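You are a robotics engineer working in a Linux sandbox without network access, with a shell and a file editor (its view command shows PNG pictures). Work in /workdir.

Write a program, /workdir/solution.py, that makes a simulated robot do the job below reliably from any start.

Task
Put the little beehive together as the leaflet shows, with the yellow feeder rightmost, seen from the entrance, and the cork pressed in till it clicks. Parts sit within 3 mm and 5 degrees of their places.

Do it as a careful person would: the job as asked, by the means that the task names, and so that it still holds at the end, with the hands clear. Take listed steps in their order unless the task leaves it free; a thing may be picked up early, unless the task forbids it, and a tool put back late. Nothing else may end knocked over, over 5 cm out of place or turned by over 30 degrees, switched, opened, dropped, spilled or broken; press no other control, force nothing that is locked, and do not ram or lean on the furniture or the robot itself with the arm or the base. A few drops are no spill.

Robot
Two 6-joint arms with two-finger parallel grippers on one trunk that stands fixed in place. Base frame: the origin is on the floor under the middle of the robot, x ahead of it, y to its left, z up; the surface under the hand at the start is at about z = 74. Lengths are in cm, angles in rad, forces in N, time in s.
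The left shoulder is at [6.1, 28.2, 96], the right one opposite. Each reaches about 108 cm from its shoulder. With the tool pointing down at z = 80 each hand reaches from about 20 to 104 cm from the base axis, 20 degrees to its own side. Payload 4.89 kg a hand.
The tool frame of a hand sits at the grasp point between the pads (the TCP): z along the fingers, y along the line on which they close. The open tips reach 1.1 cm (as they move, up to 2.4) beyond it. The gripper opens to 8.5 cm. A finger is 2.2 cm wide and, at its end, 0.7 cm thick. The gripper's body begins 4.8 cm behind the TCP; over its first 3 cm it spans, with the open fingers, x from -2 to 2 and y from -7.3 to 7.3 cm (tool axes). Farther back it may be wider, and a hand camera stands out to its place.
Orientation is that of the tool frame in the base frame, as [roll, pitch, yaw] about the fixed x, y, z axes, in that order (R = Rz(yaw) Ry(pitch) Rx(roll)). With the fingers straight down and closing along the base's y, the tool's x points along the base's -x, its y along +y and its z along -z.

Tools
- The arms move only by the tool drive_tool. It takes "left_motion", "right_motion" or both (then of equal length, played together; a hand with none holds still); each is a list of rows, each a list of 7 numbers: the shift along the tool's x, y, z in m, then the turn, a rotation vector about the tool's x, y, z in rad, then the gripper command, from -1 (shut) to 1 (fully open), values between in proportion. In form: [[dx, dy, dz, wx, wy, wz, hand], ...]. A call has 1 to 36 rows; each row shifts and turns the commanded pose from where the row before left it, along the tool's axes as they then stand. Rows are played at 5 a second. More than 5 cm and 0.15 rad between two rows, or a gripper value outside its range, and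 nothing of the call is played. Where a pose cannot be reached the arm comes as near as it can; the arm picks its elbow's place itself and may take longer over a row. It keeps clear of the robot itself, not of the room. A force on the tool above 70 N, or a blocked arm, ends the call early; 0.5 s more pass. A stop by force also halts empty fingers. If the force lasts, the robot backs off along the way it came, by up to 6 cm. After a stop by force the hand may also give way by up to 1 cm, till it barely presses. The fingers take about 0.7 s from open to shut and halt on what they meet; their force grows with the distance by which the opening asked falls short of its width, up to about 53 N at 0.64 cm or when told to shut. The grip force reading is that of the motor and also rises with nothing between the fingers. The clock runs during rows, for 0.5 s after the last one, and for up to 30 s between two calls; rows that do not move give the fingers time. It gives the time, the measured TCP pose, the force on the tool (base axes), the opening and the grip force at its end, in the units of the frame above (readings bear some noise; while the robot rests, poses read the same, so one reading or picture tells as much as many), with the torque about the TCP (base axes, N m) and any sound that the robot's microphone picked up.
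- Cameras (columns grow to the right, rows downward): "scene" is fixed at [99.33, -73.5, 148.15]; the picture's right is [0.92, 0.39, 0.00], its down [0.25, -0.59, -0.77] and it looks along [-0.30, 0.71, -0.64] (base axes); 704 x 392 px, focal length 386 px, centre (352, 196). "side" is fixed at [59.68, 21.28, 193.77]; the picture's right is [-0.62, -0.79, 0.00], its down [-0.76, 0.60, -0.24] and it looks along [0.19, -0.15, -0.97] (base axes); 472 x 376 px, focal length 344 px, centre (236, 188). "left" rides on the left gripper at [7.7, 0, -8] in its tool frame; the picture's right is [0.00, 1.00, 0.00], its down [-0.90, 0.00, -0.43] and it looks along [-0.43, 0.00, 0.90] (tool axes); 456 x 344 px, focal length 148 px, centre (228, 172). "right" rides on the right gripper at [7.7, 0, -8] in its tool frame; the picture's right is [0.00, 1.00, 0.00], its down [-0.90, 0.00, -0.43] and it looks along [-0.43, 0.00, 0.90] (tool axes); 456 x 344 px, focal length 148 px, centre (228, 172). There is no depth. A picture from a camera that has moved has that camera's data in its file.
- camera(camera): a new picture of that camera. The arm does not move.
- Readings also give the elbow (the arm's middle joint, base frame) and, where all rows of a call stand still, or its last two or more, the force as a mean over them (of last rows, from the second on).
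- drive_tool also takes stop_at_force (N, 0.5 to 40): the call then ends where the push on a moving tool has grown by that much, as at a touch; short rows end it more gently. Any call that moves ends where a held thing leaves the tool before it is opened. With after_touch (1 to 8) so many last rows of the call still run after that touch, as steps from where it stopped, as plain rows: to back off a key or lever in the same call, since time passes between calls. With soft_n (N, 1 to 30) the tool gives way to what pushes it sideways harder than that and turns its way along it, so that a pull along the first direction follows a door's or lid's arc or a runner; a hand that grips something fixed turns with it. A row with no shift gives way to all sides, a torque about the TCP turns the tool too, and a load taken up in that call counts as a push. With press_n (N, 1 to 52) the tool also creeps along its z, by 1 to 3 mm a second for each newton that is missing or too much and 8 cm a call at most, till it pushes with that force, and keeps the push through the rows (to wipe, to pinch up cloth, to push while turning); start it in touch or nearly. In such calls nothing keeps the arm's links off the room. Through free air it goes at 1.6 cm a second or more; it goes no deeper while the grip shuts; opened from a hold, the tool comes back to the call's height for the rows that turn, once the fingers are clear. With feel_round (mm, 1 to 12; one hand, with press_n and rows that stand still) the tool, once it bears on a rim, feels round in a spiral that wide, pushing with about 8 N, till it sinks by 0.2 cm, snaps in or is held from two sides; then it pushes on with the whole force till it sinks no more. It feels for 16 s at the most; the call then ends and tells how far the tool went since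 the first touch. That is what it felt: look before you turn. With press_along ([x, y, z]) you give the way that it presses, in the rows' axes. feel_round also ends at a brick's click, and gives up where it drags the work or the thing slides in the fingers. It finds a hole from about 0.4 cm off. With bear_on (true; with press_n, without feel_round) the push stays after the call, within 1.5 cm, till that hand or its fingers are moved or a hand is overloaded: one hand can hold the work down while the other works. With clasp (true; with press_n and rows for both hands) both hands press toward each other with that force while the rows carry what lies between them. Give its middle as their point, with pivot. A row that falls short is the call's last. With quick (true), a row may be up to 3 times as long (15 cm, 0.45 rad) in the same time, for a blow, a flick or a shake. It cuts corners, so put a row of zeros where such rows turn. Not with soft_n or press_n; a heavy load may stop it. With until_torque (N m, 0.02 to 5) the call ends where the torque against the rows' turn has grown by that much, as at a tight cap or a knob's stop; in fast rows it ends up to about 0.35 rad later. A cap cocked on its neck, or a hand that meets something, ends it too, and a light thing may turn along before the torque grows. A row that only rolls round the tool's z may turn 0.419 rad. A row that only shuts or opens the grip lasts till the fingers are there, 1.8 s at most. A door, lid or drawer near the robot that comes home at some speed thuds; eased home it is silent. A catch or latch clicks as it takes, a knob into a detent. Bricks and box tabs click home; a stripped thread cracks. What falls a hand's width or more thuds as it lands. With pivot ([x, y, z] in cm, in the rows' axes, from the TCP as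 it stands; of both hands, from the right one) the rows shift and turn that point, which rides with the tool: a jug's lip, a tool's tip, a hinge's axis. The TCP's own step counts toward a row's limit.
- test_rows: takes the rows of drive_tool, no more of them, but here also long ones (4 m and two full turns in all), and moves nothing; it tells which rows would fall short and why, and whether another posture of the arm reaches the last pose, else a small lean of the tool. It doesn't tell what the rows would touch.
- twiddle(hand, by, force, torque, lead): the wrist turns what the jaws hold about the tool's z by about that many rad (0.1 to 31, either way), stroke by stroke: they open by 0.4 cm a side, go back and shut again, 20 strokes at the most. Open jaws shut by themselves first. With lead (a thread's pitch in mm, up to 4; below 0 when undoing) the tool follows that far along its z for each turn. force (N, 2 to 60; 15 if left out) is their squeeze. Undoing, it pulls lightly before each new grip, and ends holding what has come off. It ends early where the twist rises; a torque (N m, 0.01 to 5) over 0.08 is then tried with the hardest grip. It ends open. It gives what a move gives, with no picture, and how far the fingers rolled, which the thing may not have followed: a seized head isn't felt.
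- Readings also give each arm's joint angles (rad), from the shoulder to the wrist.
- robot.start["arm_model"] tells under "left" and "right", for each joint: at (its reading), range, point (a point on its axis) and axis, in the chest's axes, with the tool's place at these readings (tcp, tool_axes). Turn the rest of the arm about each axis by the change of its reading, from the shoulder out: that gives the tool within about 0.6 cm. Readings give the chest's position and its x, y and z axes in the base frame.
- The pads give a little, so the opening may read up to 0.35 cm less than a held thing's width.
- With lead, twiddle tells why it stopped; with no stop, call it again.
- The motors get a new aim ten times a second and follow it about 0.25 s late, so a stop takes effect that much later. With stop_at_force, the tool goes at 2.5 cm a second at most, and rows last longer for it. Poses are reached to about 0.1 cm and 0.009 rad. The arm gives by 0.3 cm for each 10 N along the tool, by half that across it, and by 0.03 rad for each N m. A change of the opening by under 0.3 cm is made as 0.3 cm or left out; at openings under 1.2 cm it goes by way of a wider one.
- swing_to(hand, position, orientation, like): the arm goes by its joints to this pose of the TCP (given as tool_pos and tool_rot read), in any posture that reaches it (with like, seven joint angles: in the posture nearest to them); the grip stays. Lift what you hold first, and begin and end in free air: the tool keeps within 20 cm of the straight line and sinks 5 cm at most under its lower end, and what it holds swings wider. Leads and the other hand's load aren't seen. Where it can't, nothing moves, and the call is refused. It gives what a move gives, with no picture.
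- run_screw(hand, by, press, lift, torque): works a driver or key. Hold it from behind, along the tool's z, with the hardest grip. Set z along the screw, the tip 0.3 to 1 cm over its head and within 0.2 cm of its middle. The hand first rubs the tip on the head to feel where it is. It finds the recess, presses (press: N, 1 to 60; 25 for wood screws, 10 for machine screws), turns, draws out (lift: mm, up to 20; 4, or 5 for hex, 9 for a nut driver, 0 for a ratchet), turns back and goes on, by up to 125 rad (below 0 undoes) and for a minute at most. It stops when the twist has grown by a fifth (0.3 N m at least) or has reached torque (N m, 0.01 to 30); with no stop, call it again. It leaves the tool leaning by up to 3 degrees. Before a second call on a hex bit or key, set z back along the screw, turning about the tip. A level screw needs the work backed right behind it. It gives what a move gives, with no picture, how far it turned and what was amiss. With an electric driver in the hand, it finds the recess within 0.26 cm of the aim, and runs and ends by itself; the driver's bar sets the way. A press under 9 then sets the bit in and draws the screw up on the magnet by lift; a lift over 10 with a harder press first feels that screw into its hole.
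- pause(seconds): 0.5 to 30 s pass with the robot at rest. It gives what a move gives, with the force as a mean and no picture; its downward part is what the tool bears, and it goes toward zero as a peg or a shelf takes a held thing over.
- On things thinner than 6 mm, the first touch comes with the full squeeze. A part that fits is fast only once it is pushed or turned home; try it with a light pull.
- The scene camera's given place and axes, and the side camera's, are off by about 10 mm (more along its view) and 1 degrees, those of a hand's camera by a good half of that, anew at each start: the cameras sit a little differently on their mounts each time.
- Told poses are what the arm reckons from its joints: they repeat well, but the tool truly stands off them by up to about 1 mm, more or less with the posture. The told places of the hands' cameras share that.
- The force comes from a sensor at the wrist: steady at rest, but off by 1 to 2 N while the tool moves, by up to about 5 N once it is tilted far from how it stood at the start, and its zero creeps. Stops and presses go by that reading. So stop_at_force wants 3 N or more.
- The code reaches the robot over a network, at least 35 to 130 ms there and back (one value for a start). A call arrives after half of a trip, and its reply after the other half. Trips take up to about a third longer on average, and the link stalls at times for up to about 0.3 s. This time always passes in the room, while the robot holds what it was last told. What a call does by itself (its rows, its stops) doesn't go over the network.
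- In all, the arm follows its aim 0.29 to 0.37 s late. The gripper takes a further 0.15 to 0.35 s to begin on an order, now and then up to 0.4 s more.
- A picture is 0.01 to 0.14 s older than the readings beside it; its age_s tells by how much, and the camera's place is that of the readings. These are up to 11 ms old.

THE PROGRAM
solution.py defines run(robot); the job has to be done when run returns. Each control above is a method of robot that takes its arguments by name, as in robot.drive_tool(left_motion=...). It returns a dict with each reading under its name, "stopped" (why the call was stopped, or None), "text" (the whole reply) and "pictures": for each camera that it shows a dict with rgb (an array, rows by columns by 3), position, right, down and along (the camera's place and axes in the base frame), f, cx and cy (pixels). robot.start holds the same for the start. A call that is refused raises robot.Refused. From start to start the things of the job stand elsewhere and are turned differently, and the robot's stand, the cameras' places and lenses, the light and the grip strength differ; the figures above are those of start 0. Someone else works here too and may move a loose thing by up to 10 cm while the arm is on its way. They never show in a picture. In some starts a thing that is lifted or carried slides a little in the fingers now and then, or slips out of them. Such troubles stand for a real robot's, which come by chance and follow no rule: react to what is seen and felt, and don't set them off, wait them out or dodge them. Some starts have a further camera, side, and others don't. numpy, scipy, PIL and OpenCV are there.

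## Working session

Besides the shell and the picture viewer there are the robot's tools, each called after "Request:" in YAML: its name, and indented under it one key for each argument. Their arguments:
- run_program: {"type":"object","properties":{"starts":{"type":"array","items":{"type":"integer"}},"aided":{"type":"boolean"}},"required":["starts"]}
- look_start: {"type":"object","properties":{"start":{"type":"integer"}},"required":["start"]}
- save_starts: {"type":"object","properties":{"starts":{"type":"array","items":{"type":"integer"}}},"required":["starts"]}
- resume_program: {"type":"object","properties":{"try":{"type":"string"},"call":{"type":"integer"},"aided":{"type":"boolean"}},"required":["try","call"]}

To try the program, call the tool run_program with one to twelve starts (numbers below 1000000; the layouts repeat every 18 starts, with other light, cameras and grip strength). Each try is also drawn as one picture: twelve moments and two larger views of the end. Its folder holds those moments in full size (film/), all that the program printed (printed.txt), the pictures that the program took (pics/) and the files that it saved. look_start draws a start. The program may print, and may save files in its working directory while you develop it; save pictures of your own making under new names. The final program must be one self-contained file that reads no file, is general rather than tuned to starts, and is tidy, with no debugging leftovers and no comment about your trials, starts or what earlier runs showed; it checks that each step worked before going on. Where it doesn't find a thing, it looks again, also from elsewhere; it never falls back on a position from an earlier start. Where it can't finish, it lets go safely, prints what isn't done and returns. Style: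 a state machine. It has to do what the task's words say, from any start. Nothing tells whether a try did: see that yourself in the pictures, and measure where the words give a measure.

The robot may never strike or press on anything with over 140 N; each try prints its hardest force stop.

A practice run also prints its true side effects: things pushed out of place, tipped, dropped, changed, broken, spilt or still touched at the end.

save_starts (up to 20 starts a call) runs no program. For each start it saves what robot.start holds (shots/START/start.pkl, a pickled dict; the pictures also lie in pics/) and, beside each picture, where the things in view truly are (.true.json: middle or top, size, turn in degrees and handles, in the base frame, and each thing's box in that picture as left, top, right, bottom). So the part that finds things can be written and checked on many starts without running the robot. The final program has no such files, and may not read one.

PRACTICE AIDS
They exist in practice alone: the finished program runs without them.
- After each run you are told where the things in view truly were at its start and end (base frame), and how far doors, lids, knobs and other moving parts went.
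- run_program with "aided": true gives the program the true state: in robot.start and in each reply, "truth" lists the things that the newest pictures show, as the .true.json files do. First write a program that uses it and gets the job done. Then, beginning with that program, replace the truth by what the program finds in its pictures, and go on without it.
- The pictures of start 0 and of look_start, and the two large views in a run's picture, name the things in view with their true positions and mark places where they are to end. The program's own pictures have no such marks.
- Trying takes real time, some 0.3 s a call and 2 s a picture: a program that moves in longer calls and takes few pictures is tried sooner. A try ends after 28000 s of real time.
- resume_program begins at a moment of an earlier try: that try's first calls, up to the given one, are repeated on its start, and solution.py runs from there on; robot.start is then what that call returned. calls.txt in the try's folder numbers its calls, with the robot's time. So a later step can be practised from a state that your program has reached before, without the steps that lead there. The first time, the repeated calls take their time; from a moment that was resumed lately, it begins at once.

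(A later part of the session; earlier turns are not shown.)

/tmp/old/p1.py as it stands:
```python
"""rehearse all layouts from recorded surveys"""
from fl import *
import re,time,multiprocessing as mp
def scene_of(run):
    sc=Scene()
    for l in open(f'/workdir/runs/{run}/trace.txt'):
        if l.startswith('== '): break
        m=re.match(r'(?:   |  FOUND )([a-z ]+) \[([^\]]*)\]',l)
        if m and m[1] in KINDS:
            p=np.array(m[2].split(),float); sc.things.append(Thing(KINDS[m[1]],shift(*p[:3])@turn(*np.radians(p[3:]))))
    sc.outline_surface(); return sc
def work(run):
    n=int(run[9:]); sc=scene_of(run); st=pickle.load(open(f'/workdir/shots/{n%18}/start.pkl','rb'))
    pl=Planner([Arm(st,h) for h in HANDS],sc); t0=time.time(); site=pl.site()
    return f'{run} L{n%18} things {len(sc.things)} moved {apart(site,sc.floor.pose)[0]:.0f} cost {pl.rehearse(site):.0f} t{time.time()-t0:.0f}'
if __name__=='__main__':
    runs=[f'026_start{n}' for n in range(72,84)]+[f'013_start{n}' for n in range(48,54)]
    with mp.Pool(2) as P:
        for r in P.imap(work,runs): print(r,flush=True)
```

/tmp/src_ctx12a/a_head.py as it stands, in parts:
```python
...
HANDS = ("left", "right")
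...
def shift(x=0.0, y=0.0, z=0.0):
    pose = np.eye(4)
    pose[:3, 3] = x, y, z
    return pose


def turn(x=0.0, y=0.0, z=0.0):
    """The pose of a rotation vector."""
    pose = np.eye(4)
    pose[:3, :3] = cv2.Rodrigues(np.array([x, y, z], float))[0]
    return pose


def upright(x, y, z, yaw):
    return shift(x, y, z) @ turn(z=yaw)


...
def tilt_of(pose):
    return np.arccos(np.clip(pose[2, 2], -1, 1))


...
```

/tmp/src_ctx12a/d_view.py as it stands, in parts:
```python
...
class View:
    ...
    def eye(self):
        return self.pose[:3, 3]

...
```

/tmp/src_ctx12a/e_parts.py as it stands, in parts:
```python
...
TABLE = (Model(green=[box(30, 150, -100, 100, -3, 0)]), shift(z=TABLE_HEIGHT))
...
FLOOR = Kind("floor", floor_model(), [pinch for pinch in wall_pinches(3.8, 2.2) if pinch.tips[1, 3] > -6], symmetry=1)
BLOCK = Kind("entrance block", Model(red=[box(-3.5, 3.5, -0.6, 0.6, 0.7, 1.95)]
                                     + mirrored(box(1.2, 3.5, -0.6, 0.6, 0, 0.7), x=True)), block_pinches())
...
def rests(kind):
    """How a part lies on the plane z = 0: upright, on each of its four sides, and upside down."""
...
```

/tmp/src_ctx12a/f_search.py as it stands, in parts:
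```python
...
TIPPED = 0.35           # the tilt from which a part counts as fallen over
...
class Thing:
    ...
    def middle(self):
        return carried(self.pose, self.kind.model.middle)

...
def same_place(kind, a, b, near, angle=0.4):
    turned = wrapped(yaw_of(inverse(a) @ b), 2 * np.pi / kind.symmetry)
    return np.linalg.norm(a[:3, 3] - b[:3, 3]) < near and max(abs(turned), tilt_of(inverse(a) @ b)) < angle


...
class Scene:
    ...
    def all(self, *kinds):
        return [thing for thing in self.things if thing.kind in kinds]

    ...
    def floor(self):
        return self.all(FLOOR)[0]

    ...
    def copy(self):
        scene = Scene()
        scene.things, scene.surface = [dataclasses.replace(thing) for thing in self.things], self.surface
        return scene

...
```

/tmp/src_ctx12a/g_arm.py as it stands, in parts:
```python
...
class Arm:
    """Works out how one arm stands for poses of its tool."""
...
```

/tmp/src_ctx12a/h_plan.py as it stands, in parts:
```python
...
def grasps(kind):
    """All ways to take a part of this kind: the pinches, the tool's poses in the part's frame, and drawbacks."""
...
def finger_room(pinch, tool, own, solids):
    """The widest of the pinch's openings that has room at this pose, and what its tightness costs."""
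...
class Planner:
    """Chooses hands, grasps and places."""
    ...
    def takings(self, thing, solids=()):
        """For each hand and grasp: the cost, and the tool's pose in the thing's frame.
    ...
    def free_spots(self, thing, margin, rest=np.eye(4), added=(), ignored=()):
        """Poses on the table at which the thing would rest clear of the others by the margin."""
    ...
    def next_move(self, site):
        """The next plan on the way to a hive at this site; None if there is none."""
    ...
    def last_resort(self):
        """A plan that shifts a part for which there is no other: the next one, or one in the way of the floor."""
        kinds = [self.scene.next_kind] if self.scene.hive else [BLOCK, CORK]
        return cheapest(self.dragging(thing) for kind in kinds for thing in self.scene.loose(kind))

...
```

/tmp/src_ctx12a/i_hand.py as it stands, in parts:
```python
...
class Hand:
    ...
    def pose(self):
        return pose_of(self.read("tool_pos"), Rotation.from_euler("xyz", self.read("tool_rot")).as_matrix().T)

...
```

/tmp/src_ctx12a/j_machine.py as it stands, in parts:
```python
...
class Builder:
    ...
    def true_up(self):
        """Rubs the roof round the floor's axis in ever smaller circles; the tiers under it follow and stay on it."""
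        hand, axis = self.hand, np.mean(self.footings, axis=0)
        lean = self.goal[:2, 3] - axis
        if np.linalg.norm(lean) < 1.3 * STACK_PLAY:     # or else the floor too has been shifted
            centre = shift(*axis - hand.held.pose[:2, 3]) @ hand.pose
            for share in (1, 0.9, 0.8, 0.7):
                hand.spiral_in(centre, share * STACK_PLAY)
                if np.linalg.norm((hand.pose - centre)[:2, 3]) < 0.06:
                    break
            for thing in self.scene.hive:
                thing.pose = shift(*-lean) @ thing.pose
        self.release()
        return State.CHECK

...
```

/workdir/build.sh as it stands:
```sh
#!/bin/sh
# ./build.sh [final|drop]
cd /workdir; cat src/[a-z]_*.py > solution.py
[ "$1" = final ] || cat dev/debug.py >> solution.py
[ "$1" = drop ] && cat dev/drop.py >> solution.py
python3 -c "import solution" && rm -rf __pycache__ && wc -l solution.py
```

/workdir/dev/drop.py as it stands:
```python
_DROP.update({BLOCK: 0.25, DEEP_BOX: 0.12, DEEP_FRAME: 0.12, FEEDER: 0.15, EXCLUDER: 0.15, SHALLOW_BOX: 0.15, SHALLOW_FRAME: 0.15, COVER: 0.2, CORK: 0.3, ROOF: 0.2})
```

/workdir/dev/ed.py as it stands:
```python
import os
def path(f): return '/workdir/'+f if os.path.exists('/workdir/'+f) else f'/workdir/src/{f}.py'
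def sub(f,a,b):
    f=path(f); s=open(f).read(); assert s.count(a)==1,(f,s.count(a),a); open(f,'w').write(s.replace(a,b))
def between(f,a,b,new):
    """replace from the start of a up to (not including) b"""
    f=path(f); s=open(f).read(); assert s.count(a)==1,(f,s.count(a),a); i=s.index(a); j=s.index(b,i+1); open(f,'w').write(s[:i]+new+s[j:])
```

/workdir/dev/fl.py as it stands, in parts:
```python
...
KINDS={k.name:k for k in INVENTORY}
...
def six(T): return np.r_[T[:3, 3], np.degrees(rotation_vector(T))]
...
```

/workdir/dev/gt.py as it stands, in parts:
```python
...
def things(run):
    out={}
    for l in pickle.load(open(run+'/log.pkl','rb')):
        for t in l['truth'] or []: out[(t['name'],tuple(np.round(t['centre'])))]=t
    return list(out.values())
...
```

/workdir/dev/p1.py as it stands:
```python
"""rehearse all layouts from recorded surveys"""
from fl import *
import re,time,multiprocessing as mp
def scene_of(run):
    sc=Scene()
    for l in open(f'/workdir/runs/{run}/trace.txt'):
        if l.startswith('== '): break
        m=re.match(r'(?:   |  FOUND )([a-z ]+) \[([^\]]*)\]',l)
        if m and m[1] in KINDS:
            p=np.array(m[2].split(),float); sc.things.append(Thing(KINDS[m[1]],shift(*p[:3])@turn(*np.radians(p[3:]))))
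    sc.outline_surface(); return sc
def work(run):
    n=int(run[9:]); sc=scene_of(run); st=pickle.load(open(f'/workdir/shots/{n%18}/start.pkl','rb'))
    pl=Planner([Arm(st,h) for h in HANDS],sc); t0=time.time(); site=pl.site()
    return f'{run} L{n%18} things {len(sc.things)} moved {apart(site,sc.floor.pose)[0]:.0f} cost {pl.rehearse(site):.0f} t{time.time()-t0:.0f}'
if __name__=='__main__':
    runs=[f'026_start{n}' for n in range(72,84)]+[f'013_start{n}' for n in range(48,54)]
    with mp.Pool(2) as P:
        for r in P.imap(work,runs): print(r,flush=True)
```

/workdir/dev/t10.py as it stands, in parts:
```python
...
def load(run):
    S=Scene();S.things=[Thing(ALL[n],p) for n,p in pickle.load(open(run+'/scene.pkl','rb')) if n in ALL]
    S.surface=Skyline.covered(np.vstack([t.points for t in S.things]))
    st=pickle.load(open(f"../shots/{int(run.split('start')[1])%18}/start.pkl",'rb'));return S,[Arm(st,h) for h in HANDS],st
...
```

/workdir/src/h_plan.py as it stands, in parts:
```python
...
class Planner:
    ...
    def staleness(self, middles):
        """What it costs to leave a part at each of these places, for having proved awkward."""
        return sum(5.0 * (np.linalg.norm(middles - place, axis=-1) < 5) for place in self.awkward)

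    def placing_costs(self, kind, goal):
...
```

```bash
cd /workdir && cat src/c_gripper.py && cat > dev/t70.py <<'EOF'
from p1 import *
run='039_start164'
sc=scene_of(run); st=pickle.load(open('/workdir/shots/2/start.pkl','rb'))
pl=Planner([Arm(st,h) for h in HANDS],sc)
sc.floor.place=np.eye(4)
b=sc.all(BLOCK)[0]
p=np.array([94.21,31.04,74.62,-89.44,-11.67,11.49]); b.pose=shift(*p[:3])@turn(*np.radians(p[3:]))
pinches,places,draw=grasps(BLOCK)
solids=sc.solids(b)
costs,ways=pl.takings(b,solids)
for n,(pi,P) in enumerate(zip(pinches,places)):
    if pi.width==7:
        t=b.pose@P
        print(n,costs[:,0,n],'tool z',t[:3,2],'x',t[:3,0],'pos',t[:3,3],'upright z',P[:3,2],'x',P[:3,0],P[:3,3],finger_room(pi,t,b.solid,solids), finger_room(pi,upright(80,-10,74,0)@P,(BLOCK.model,upright(80,-10,74,0)),[TABLE,sc.floor.solid]))
EOF
cd dev && OMP_NUM_THREADS=1 python3 t70.py
```

```text
# -------------------------------------------------------------------------------------- gripper

FULL_OPENING = 8.5
CAMERA_MOUNT = shift(7.7, 0, -8.0) @ turn(y=-0.4456) @ turn(z=np.pi / 2)


def tip_length(opening):
    """How far the finger tips reach beyond the TCP; the fingers swing on a parallelogram."""
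    return np.sqrt(5.715 ** 2 - (opening / 2 - 0.49) ** 2) - 3.23


def link(a, b, radius, half_width):
    """A flat bar with rounded ends between two (y, z) points."""
    rim = radius * np.array([[np.cos(k * np.pi / 4), np.sin(k * np.pi / 4)] for k in range(8)])
    outline = np.vstack([rim + a, rim + b])
    return prism(outline[ConvexHull(outline).vertices], 0, -half_width, half_width)


def finger_solids(opening):
    """The solids of both fingers and their links, in the tool frame."""
    y, z = opening / 2, tip_length(opening)
    inner, outer = np.array([y + 0.78, z - 4.46]), np.array([y + 2.57, z - 5.11])
    swing = np.arctan2(3.76, 4.3) - np.arctan2(y - 0.49, z + 3.23)
    knuckle = np.array([3.06, -8.31]) + 3.18 * np.array([np.cos(swing - 0.13), np.sin(swing - 0.13)])
    one = [prism([(y, z), (y + 0.7, z), (y + 0.75, z - 3.75), (y, z - 3.75)], 0, -1.1, 1.1),
           prism([(y + 0.7, z - 0.55), (y + 1.32, z - 1.6), (y + 1.34, z - 3.75), (y + 0.7, z - 3.75)], 0, -0.75, 0.75),
           link(inner, outer, 0.6, 1.35), link(outer, knuckle, 0.6, 1.35),
           link(inner, (1.27, -7.66), 0.65, 1.95), link(knuckle, (3.06, -8.31), 0.6, 1.0)]
    return [solid for part in one for solid in mirrored(part, y=True)]


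PALM = [box(-1.9, 1.9, -2.0, 2.0, -8.0, -4.8), lathe((3.0, -7.0), (3.75, -8.5), (3.75, -15.0), sides=12)]
FITTINGS = [box(-5.3, -3.5, -1.5, 1.5, -12.0, -8.3), carried(CAMERA_MOUNT, box(-1.9, 1.9, -1.9, 1.9, -2.8, 0.6)),
            box(3.5, 8.0, -0.6, 0.6, -12.5, -10.0)]
FINGER_OUTLINE = np.array([  # straight stretches of the open gripper's outline on one side, as its camera sees it
    [(-1.013, -4.241, -2.593), (-1.047, -4.260, 0.424)], [(-0.707, -4.266, 0.940), (0.627, -4.240, 0.897)],
    [(0.736, -5.566, -0.521), (0.729, -5.585, -2.323)], [(1.231, -7.379, -4.156), (1.231, -7.230, -5.346)],
    [(0.718, -6.153, -3.268), (0.723, -6.649, -3.453)], [(1.043, -0.813, -4.984), (1.053, -1.401, -4.988)],
    [(1.040, -0.123, -5.161), (1.040, -0.627, -5.025)], [(0.764, -1.686, -5.114), (0.765, -1.975, -5.251)],
    [(0.799, -2.038, -5.313), (0.744, -2.274, -5.485)], [(1.760, -3.851, -5.793), (1.776, -3.373, -6.350)]])


@functools.cache
def gripper(opening):
    return Model(black=finger_solids(opening) + PALM + FITTINGS)
110 [5.05  inf] tool z [ 0.18 -0.68 -0.71] x [-0.18  0.68 -0.71] pos [93.68 33.05 76.12] upright z [-0.    0.71 -0.71] x [-0.    0.71  0.71] [ 0.   -1.5   2.08] (None, inf) (8.4, 0.0)
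111 [inf inf] tool z [ 0.18 -0.68  0.71] x [ 0.18 -0.68 -0.71] pos [93.68 33.05 73.82] upright z [ 0.   -0.71 -0.71] x [-0.    0.71 -0.71] [-0.    0.8   2.08] (None, inf) (None, inf)
112 [inf inf] tool z [ 0.18 -0.68  0.71] x [-0.18  0.68  0.71] pos [93.68 33.05 73.82] upright z [-0.   -0.71 -0.71] x [-0.   -0.71  0.71] [0.   0.8  2.08] (None, inf) (8.4, np.float32(0.7536448))
113 [5.05  inf] tool z [ 0.18 -0.68 -0.71] x [ 0.18 -0.68  0.71] pos [93.68 33.05 76.12] upright z [ 0.    0.71 -0.71] x [-0.   -0.71 -0.71] [-0.   -1.5   2.08] (None, inf) (8.4, 0.0)
114 [inf inf] tool z [-0.18  0.68  0.71] x [ 0.18 -0.68  0.71] pos [94.25 30.92 73.12] upright z [-0.   -0.71  0.71] x [-0.   -0.71 -0.71] [ 0.    1.5  -0.13] (None, inf) (None, inf)
115 [inf inf] tool z [-0.18  0.68 -0.71] x [-0.18  0.68  0.71] pos [94.24 30.91 75.42] upright z [0.   0.71 0.71] x [-0.   -0.71  0.71] [-0.   -0.8  -0.13] (None, inf) (None, inf)
116 [inf inf] tool z [-0.18  0.68 -0.71] x [ 0.18 -0.68 -0.71] pos [94.24 30.91 75.42] upright z [-0.    0.71  0.71] x [-0.    0.71 -0.71] [ 0.   -0.8  -0.13] (None, inf) (None, inf)
117 [inf inf] tool z [-0.18  0.68  0.71] x [-0.18  0.68 -0.71] pos [94.25 30.92 73.12] upright z [ 0.   -0.71  0.71] x [-0.    0.71  0.71] [-0.    1.5  -0.13] (None, inf) (None, inf)
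118 [inf inf] tool z [ 0.18 -0.68 -0.71] x [-0.18  0.68 -0.71] pos [93.68 33.05 75.42] upright z [-0.    0.71 -0.71] x [-0.    0.71  0.71] [ 0.   -0.8   2.08] (None, inf) (8.4, 0.0)
119 [inf inf] tool z [ 0.18 -0.68  0.71] x [ 0.18 -0.68 -0.71] pos [93.68 33.05 73.12] upright z [ 0.   -0.71 -0.71] x [-0.    0.71 -0.71] [-0.    1.5   2.08] (None, inf) (None, inf)
120 [inf inf] tool z [ 0.18 -0.68  0.71] x [-0.18  0.68  0.71] pos [93.68 33.05 73.12] upright z [-0.   -0.71 -0.71] x [-0.   -0.71  0.71] [0.   1.5  2.08] (None, inf) (None, inf)
121 [inf inf] tool z [ 0.18 -0.68 -0.71] x [ 0.18 -0.68  0.71] pos [93.68 33.05 75.42] upright z [ 0.    0.71 -0.71] x [-0.   -0.71 -0.71] [-0.   -0.8   2.08] (None, inf) (8.4, 0.0)
122 [inf inf] tool z [-0.18  0.68  0.71] x [ 0.18 -0.68  0.71] pos [94.24 30.92 73.82] upright z [-0.   -0.71  0.71] x [-0.   -0.71 -0.71] [ 0.    0.8  -0.13] (None, inf) (None, inf)
123 [inf inf] tool z [-0.18  0.68 -0.71] x [-0.18  0.68  0.71] pos [94.24 30.91 76.12] upright z [0.   0.71 0.71] x [-0.   -0.71  0.71] [-0.   -1.5  -0.13] (8.4, 0.0) (None, inf)
124 [inf inf] tool z [-0.18  0.68 -0.71] x [ 0.18 -0.68 -0.71] pos [94.24 30.91 76.12] upright z [-0.    0.71  0.71] x [-0.    0.71 -0.71] [ 0.   -1.5  -0.13] (None, inf) (None, inf)
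125 [inf inf] tool z [-0.18  0.68  0.71] x [-0.18  0.68 -0.71] pos [94.24 30.92 73.82] upright z [ 0.   -0.71  0.71] x [-0.    0.71  0.71] [-0.    0.8  -0.13] (None, inf) (None, inf)
```

```bash
cd /workdir && sed -n '/^class Thing/,/^class Scene/p' src/f_search.py | head -80 && sed -n '/^class Scene/,/def sightings/p' src/f_search.py | head -120
```

```text
class Thing:
    kind: Kind
    pose: np.ndarray
    place: np.ndarray = None    # in the floor's frame, once it is part of the hive

    @property
    def solid(self):
        return self.kind.model, self.pose

    @property
    def points(self):
        return carried(self.pose, self.kind.model.points)

    @property
    def middle(self):
        return carried(self.pose, self.kind.model.middle)

    @property
    def tipped(self):
        return tilt_of(self.pose) > TIPPED

    def far_from(self, points):
        return np.linalg.norm(points - self.middle, axis=1).min() > 10


def overlaps(kind, pose, solids):
    snug = RACK_OF[kind].model if kind in RACK_OF else None
    return any(clearance((kind.model, pose), solid) < (-0.7 if solid[0] is snug else -0.4) for solid in solids)


def crowds(kind, pose, solids):
    """Whether the part's middle would be where something else stands; only frames may be in a rack."""
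    middle = carried(pose, kind.model.middle)
    for model, place in solids:
        outside = np.abs(carried(inverse(place), middle) - model.middle) - (model.high - model.middle)
        holder = model is TABLE[0] or kind in RACK_OF and model is RACK_OF[kind].model
        if not holder and outside[:2].max() < 0.5:
            return True
    return False


def same_place(kind, a, b, near, angle=0.4):
    turned = wrapped(yaw_of(inverse(a) @ b), 2 * np.pi / kind.symmetry)
    return np.linalg.norm(a[:3, 3] - b[:3, 3]) < near and max(abs(turned), tilt_of(inverse(a) @ b)) < angle


def needed_score(kind):
    """How good a sighting has to be; large things are hard to mistake."""
    return (SURE_SCORE + FAIR_SCORE) / 2 if kind in TIERS else SURE_SCORE if kind.pinches else FAIR_SCORE


def distinct(kind, scored, near, count):
    """So many of the scored poses, best first, without those that lie near a better one."""
    kept = []
    for score, pose in sorted(scored, key=lambda each: -each[0]):
        if len(kept) < count and not any(same_place(kind, pose, other, near, near / 4) for _, other in kept):
            kept.append((score, pose))
    return kept


class Scene:
class Scene:
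    """What is known to stand on the table."""

    def __init__(self):
        self.things = []
        self.surface = None     # the cells of a skyline that are known to be table top
        self.lost = None        # the thing that went missing last

    def without(self, *left_out):
        return [thing for thing in self.things if thing not in left_out]

    def outline_surface(self):
        self.surface = Skyline.covered(np.vstack([thing.points for thing in self.things]))

    @property
    def depth(self):
        """The least and the greatest x of the known table top."""
        return np.flatnonzero(self.surface.any(axis=1))[[0, -1]] + Skyline.CORNER[0]

    def forget(self, thing):
        self.things, self.lost = self.without(thing), thing

    def all(self, *kinds):
        return [thing for thing in self.things if thing.kind in kinds]

    @property
    def floor(self):
        return self.all(FLOOR)[0]

    @property
    def hive(self):
        return [thing for thing in self.things if thing.place is not None]

    @property
    def next_kind(self):
        return STEPS[len(self.hive) - 1][0] if self.hive else FLOOR

    def loose(self, kind):
        return [thing for thing in self.all(kind) if thing.place is None]

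    def copy(self):
        scene = Scene()
        scene.things, scene.surface = [dataclasses.replace(thing) for thing in self.things], self.surface
        return scene

    def solids(self, *left_out):
        return [thing.solid for thing in self.without(*left_out)] + [TABLE]

    def rack_slots(self, kind):
        return [rack.pose @ shift(x, 0, 1.6) for rack in self.all(RACK_OF.get(kind)) for x in RACK_PITCH * SLOTS]

    def racked(self, rack):
        """The frames that hang in a rack, each with its place there."""
        return [(thing, place) for thing in self.things if RACK_OF.get(thing.kind) is rack.kind
                for x, yaw in itertools.product(RACK_PITCH * SLOTS, (0, np.pi)) for place in [upright(x, 0, 1.6, yaw)]
                if apart(thing.pose, rack.pose @ place)[0] < 1.8 and apart(thing.pose, rack.pose @ place)[1] < 0.2]

    def sightings(self, views, kind, area, count, others):
```

```bash
cd /workdir && cat > dev/t71.py <<'EOF'
"""fallen parts: planner loop benchmark"""
from p1 import *
RUNS=[f'026_start{n}' for n in range(72,84)]+[f'013_start{n}' for n in range(48,54)]
def work(arg):
    run,name=arg
    kind=KINDS[name]
    n=int(run[9:]); sc=scene_of(run); st=pickle.load(open(f'/workdir/shots/{n%18}/start.pkl','rb'))
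    arms=[Arm(st,h) for h in HANDS]
    pl=Planner(arms,sc)
    f=f'/tmp/site_{run}.pkl'
    if not os.path.exists(f): pickle.dump(pl.site(),open(f,'wb'))
    site=pickle.load(open(f,'rb'))
    for _ in range(30):
        if sc.floor.place is None and same_place(FLOOR,sc.floor.pose,site,1.5): sc.floor.place=np.eye(4)
        plan=pl.next_move(site) or pl.last_resort()
        if plan.thing.kind is kind and plan.place is not None: break
        plan.thing.pose,plan.thing.place=plan.goal,plan.place
    thing=plan.thing; a=thing.middle.copy(); b=site[:3,3]
    rng=np.random.default_rng(n); out=[]
    for rep in range(2):
        s2=sc.copy(); t=[x for x in s2.all(kind) if np.allclose(x.pose,thing.pose)][0]; p2=Planner(arms,s2)
        R=rests(kind); rest=R[rng.choice({'entrance block':[3,4],'cork':[1,5],'roof':[3,4,5,5]}.get(name,[1,2]))]
        spots=p2.free_spots(t,0.9,rest)
        c=a+(b-a)*rng.uniform(0,0.7)
        t.pose=spots[np.argmin(np.linalg.norm(spots[:,:2,3]-c[:2],axis=1)+rng.uniform(0,4,len(spots)))]
        count=len(s2.hive); log=''; t0=time.time()
        for k in range(9):
            plan=p2.next_move(site) or p2.last_resort()
            if not plan: log+='X'; break
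            if plan.dragging or tilt_of(plan.goal)>TIPPED: p2.awkward.append(plan.thing.middle)
            log+='D' if plan.dragging else 'H' if plan.place is not None else 's' if tilt_of(plan.goal)>TIPPED else 'f'
            plan.thing.pose,plan.thing.place=plan.goal,plan.place
            if len(s2.hive)>count: break
        out.append(f'{log}({time.time()-t0:.0f})')
    return f'L{n%18} '+' '.join(out)
if __name__=='__main__':
    with mp.Pool(2) as P:
        for name in sys.argv[1:]:
            print(name,' | '.join(P.map(work,[(r,name) for r in RUNS],1)),flush=True)
EOF
cd dev && export OMP_NUM_THREADS=1 OPENBLAS_NUM_THREADS=1 && timeout 560 python3 t71.py "entrance block"
```

```text
(no output)
```

```bash
cd /workdir/dev && ls /tmp/site_* | wc -l; export OMP_NUM_THREADS=1 OPENBLAS_NUM_THREADS=1 && (python3 t71.py "entrance block" cork roof "shallow frame" "deep frame" > /tmp/t71_a.txt 2>&1 &) ; cd /workdir; grep -n "hive \|TRUE\|roof" runs/039_start166/trace.txt | cut -c1-200 | tail -40
```

```text
14
275:      hive [77.93  0.28 73.92  0.   -0.   90.6 ] err [ 0.03  0.18 -0.03] yaw -0.4 tilt 0.0/0
294:== deep frame at [78.57 39.13 75.56  0.12  0.13  7.08] left lean 10 cant 0 pinch [0.  0.  8.3] w1.8 open 2.8/2.2 cost 1.1 -> hive [77.95 -1.47 78.17  0.   -0.   90.6 ] attempt 1
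458:== deep frame at [78.84 39.09 75.48 -0.38 -1.57  7.3 ] left lean 10 cant 0 pinch [0.  0.  8.3] w1.8 open 2.8/2.2 cost 1.2 -> hive [ 77.95  -1.47  78.17   0.     0.   -89.4 ] attempt 3
493:      hive [77.91  0.11 73.9  -0.01  0.   90.65] err [ 0.01  0.22 -0.05] yaw -0.3 tilt 0.0/0
512:== deep frame at [74.28 38.64 75.58  0.25  0.12  7.06] left lean 0 cant 0 pinch [0.  0.  8.3] w1.8 open 2.8/2.2 cost 0.9 -> hive [ 77.89   1.87  78.15  -0.    -0.01 -89.35] attempt 1
553:      hive [77.93  0.04 73.9  -0.08  0.02 90.54] err [ 0.02  0.05 -0.05] yaw -0.5 tilt 0.1/0
916:      hive [77.94  0.09 73.88 -0.06 -0.01 90.57] err [ 0.03  0.09 -0.07] yaw -0.4 tilt 0.1/0
1348:== deep frame at [ 91.77  38.01  73.93  -0.07  -0.38 135.36] left lean 0 cant 0 pinch [0.  0.  8.3] w1.8 open 3.4/2.2 cost 0.5 -> hive [77.92  1.84 78.13 -0.06 -0.01 90.57] attempt 5
1374:      hive [77.94  0.1  73.87 -0.03  0.03 90.56] err [ 0.04  0.1  -0.08] yaw -0.4 tilt 0.0/0
1394:== feeder at [70.12 38.18 75.48  0.28 -0.42  7.16] left lean 0 cant 0 pinch [0.  0.  8.8] w1.8 open 3.4/2.2 cost 1.2 -> hive [ 77.89   5.35  78.11  -0.03  -0.03 -89.44] attempt 1
1429:      hive [77.93  0.08 73.88 -0.04  0.02 90.62] err [ 0.03  0.09 -0.07] yaw -0.4 tilt 0.0/0
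1448:== queen excluder at [70.81 18.69 73.91  0.12 -0.05 -0.2 ] left lean 0 cant 0 pinch [-8.2  0.   1. ] w1.2 open 3.0/3.0 cost 0.1 -> hive [ 77.93   0.09  88.18  -0.02  -0.04 -89.38] attempt 1
1475:      hive [77.99  0.26 73.93 -0.08 -0.05 90.65] err [ 0.07  0.16 -0.02] yaw -0.3 tilt 0.1/0
1496:== shallow box at [ 98.31 -40.03  74.07   0.08  -0.76 150.87] right lean 0 cant 0 pinch [8.2 0.  5.5] w1.2 open 3.0/3.0 cost 0.2 -> hive [ 77.96   0.26  90.68   0.05  -0.08 -89.35] attempt 1
1523:      hive [78.1   0.3  74.18  0.09 -0.04 90.58] err [0.21 0.08 0.18] yaw -0.4 tilt 0.1/0
1545:== shallow frame at [ 93.16 -20.78  73.77  -1.05   0.56 147.38] right lean 10 cant 0 pinch [0.  0.  5.6] w1.8 open 3.4/2.2 cost 1.3 -> hive [78.16 -4.97 91.92  0.09 -0.04 90.58] attempt 1
1806:== shallow frame at [ 79.53 -37.    75.74  -0.3   -0.1  176.46] right lean 10 cant 0 pinch [0.  0.  5.6] w1.8 open 3.4/2.2 cost 1.4 -> hive [ 78.16  -4.97  91.92   0.04   0.09 -89.42] attempt 3
1841:      hive [78.18  0.32 74.12 -0.   -0.02 90.46] err [0.07 0.01 0.17] yaw -0.5 tilt 0.0/0
1878:== shallow frame at [ 70.91 -36.49  75.64  -0.15  -0.47 176.43] right lean 10 cant 0 pinch [0.  0.  5.1] w1.8 open 2.8/2.2 cost 1.1 -> hive [ 78.19  -1.44  91.87   0.02  -0.   -89.54] attempt 1
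1913:      hive [78.25  0.28 74.2   0.11 -0.11 90.51] err [0.15 0.13 0.25] yaw -0.5 tilt 0.1/0
1945:== shallow frame at [ 66.59 -36.25  75.67  -0.12  -0.24 176.44] right lean 10 cant 0 pinch [0.  0.  5.1] w1.8 open 3.4/2.2 cost 0.9 -> hive [ 78.23   1.99  91.96   0.11   0.11 -89.49] attempt 1
1980:      hive [78.24  0.24 74.23  0.03  0.03 90.58] err [0.16 0.04 0.28] yaw -0.4 tilt 0.0/0
2041:== shallow frame at [106.6  -44.98  73.89  -0.05   1.11 150.25] right lean 20 cant 22 pinch [0.  1.8 5.6] w1.8 open 3.4/2.2 cost 4.1 -> hive [78.2   5.49 91.98  0.03  0.03 90.58] attempt 1
2277:== shallow frame at [ 89.8  -16.51  74.21   0.19  -0.47 139.12] right lean 20 cant 0 pinch [0.  0.  5.6] w1.8 open 3.4/2.2 cost 1.8 -> hive [78.2   5.49 91.98  0.03  0.03 90.58] attempt 2
2303:      hive [78.29  0.28 74.12 -0.03  0.02 90.44] err [0.08 0.09 0.17] yaw -0.6 tilt 0.0/0
2322:== inner cover at [93.79 20.62 73.84  0.3  -0.04  0.83] left lean 10 cant 0 pinch [ 0.  -6.4  1.3] w1.2 open 3.0/3.0 cost 0.3 -> hive [ 78.28   0.3   98.72  -0.02  -0.03 -89.56] attempt 1
2336:== inner cover at [93.82 20.56 73.96  0.02  0.07  0.71] left lean 0 cant 0 pinch [0.  6.4 1.3] w1.2 open 3.0/3.0 cost 0.6 -> hive [78.28  0.3  98.72 -0.03  0.02 90.44] attempt 3
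2346:== inner cover at [85.74 17.35 73.9   0.2   0.13  0.05] left lean 0 cant 0 pinch [0.  6.4 1.3] w1.2 open 3.0/3.0 cost 0.2 -> hive [78.28  0.3  98.72 -0.03  0.02 90.44] attempt 4
2373:      hive [78.23  0.47 73.92 -0.   -0.01 90.39] err [ 0.03  0.17 -0.03] yaw -0.6 tilt 0.0/0
2394:== cork at [63.97  0.03 74.07 -0.02  0.03 -0.31] left lean 10 cant 0 pinch [0.  0.  1.1] w3.0 open 5.0/5.0 cost 0.4 -> hive [78.23  0.47 98.57  0.01 -0.01  0.39] attempt 1
2427:      hive [78.23  0.47 73.92 -0.   -0.01 90.39] err [ 0.03  0.07 -0.08] yaw -0.6 tilt 0.0/0
2779:== cork at [ 95.85 -29.64  74.03  -0.03  -0.11 -60.25] right lean 10 cant 0 pinch [0.  0.  1.1] w3.0 open 5.0/5.0 cost 0.4 -> hive [ 78.23   0.47  98.57   0.01  -0.   -44.61] attempt 10
2805:      hive [78.34  0.38 74.1   0.04 -0.06 90.26] err [ 0.13 -0.05  0.1 ] yaw -0.7 tilt 0.1/0
2827:== roof at [ 72.67 -18.4   74.     0.24  -0.    -1.34] right lean 10 cant 0 pinch [0.  0.  3.9] w1.8 open 3.6/3.6 cost 0.4 -> hive [ 78.33   0.35 101.15   0.06   0.04 -89.74] attempt 1
2834:      locate roof True err [ 0.16 -0.02  0.13] yaw -0.4 tilt 0.3/0
2840:      locate roof True err [ 0.18 -0.03  0.16] yaw -0.4 tilt 0.4/0
2843:      locate roof True err [ 0.17 -0.03  0.15] yaw -0.4 tilt 0.4/0
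2854:      hive [78.3   0.65 74.2  -0.01 -0.   90.07] err [0.2  0.26 0.2 ] yaw -0.9 tilt 0.0/0
2865:TRUE_UP #715 real 3318
2873:  CHECKED roof m 0.82 0.82 aside 0.14 proud 0.03 OK err [0.1  0.16 0.25] yaw 0.1 tilt 0.0/0
```

```bash
cd /workdir && sed -i 's/if np.linalg.norm(lean) < 1.3 \* STACK_PLAY:     # or else/if np.linalg.norm(lean) < 2 * STACK_PLAY:       # or else/' src/j_machine.py && grep -n "STACK_PLAY" src/*.py; sleep 500; cat /tmp/t71_a.txt
```

```text
src/j_machine.py:10:STACK_PLAY = 0.5        # by which the top of the hive can shift over its floor, as each tier has some play
src/j_machine.py:445:        if np.linalg.norm(lean) < 2 * STACK_PLAY:       # or else the floor too has been shifted
src/j_machine.py:448:                hand.spiral_in(centre, share * STACK_PLAY)
entrance block L0 DfH(55) sfH(21) | L1 fH(3) fH(3) | L2 fH(4) fH(4) | L3 fH(4) fH(4) | L4 DsfH(81) DsfH(85) | L5 sfH(21) sssfH(57) | L6 sssfH(60) fH(5) | L7 fH(2) fH(2) | L8 fH(5) fH(5) | L9 fH(4) fH(4) | L10 fH(1) fH(1) | L11 fH(5) fH(4) | L12 fH(4) sssfH(58) | L13 fH(3) fH(3) | L14 fH(1) fH(1) | L15 sfH(23) sfH(23) | L16 sfH(22) sfH(23) | L17 sfH(22) sfH(22)
```

```bash
cd /workdir && python3 - <<'EOF'
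import sys; sys.path.insert(0,'dev')
from ed import *
sub('h_plan','''        """What it costs to leave a part at each of these places, for having proved awkward."""
        return sum(5.0 * (np.linalg.norm(middles - place, axis=-1) < 5) for place in self.awkward)
''','''        """What it costs to leave a part at each of these places; one that has twice proved awkward is barred."""
        times = sum(np.linalg.norm(middles - place, axis=-1) < 5 for place in self.awkward)
        return np.where(times > 1, np.inf, 5.0 * times)
''')
EOF
cat > dev/t70.py <<'EOF'
from p1 import *
run='039_start164'
sc=scene_of(run); st=pickle.load(open('/workdir/shots/2/start.pkl','rb'))
pl=Planner([Arm(st,h) for h in HANDS],sc)
sc.floor.place=np.eye(4); site=sc.floor.pose
print(len(sc.things),[t.kind.name for t in sc.all(BLOCK)])
for t in sc.all(BLOCK)[1:]: sc.things.remove(t)
b=sc.all(BLOCK)[0]
p=np.array([82.38,6.22,75.86,-76.43,60.76,-60.7]); b.pose=shift(*p[:3])@turn(*np.radians(p[3:]))
for k in range(12):
    t0=time.time()
    plan=pl.next_move(site) or pl.last_resort()
    if not plan: print('X'); break
    if plan.dragging or tilt_of(plan.goal)>TIPPED: pl.awkward.append(plan.thing.middle)
    print('D' if plan.dragging else 'H' if plan.place is not None else 's' if tilt_of(plan.goal)>TIPPED else 'f',plan.thing.kind.name,six(plan.goal),round(plan.cost,1),round(time.time()-t0),flush=True)
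    plan.thing.pose,plan.thing.place=plan.goal,plan.place
    if plan.place is not None: break
EOF
cd dev; export OMP_NUM_THREADS=1 OPENBLAS_NUM_THREADS=1; timeout 550 python3 t70.py; cat /tmp/t71_a.txt
```

```text
18 ['entrance block']
s entrance block [ 94.25  31.06  74.6  -89.44 -11.77  11.77] 11.7 28
s entrance block [ 94.25  31.06  74.6  -89.44 -11.77  11.77] 10.5 26
s entrance block [ 94.25  31.06  74.6  -89.44 -11.77  11.77] 15.5 28
s entrance block [ 90.    27.02  74.6  -90.     0.     0.  ] 10.6 35
s entrance block [ 90.    27.02  74.6  -90.     0.     0.  ] 10.5 36
s entrance block [ 66.94   1.75  74.6  -75.73 -58.11  58.11] 11.2 33
f entrance block [  92.   -6.   74.   -0.   -0. -120.] 8.7 7
H entrance block [ 85.25   4.83  75.28   0.19   0.14 -95.91] 1.3 0
entrance block L0 DfH(55) sfH(21) | L1 fH(3) fH(3) | L2 fH(4) fH(4) | L3 fH(4) fH(4) | L4 DsfH(81) DsfH(85) | L5 sfH(21) sssfH(57) | L6 sssfH(60) fH(5) | L7 fH(2) fH(2) | L8 fH(5) fH(5) | L9 fH(4) fH(4) | L10 fH(1) fH(1) | L11 fH(5) fH(4) | L12 fH(4) sssfH(58) | L13 fH(3) fH(3) | L14 fH(1) fH(1) | L15 sfH(23) sfH(23) | L16 sfH(22) sfH(23) | L17 sfH(22) sfH(22)
```

```bash
cd /workdir && pkill -f t71.py; cat /tmp/t71_a.txt | tail -n +2; ./build.sh final && awk 'length>120' solution.py | wc -l; grep -n -i "truth\|pickle\|debug\|open(\|print(" solution.py; python3 -m pyflakes solution.py 2>&1 | head; cp solution.py /tmp/final_v3.py; rm -rf /tmp/src_v3; cp -r src /tmp/src_v3; sed -n 1,40p solution.py
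```

```text
2381 solution.py
0
2368:        print(f"Not done ({self.problem}): {', '.join(left)}" if left else "The hive is built.")
python3.13: No module named pyflakes
"""Assembles the little beehive with a two-armed robot.

The parts are found with the hand cameras by fitting solid models to the pictures.  A state machine
then takes them one by one, in the leaflet's order, through find, grasp, carry, seat and check.
Lengths are in cm and angles in rad; a pose is a 4 x 4 matrix in the robot's base frame.
"""
import contextlib
import dataclasses
import enum
import functools
import itertools

import cv2
import numpy as np
from scipy.spatial import ConvexHull, KDTree
from scipy.spatial.transform import Rotation

HANDS = ("left", "right")
UP = np.array([0.0, 0.0, 1.0])


# ---------------------------------------------------------------------------------------- poses

def shift(x=0.0, y=0.0, z=0.0):
    pose = np.eye(4)
    pose[:3, 3] = x, y, z
    return pose


def turn(x=0.0, y=0.0, z=0.0):
    """The pose of a rotation vector."""
    pose = np.eye(4)
    pose[:3, :3] = cv2.Rodrigues(np.array([x, y, z], float))[0]
    return pose


def upright(x, y, z, yaw):
    return shift(x, y, z) @ turn(z=yaw)
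```

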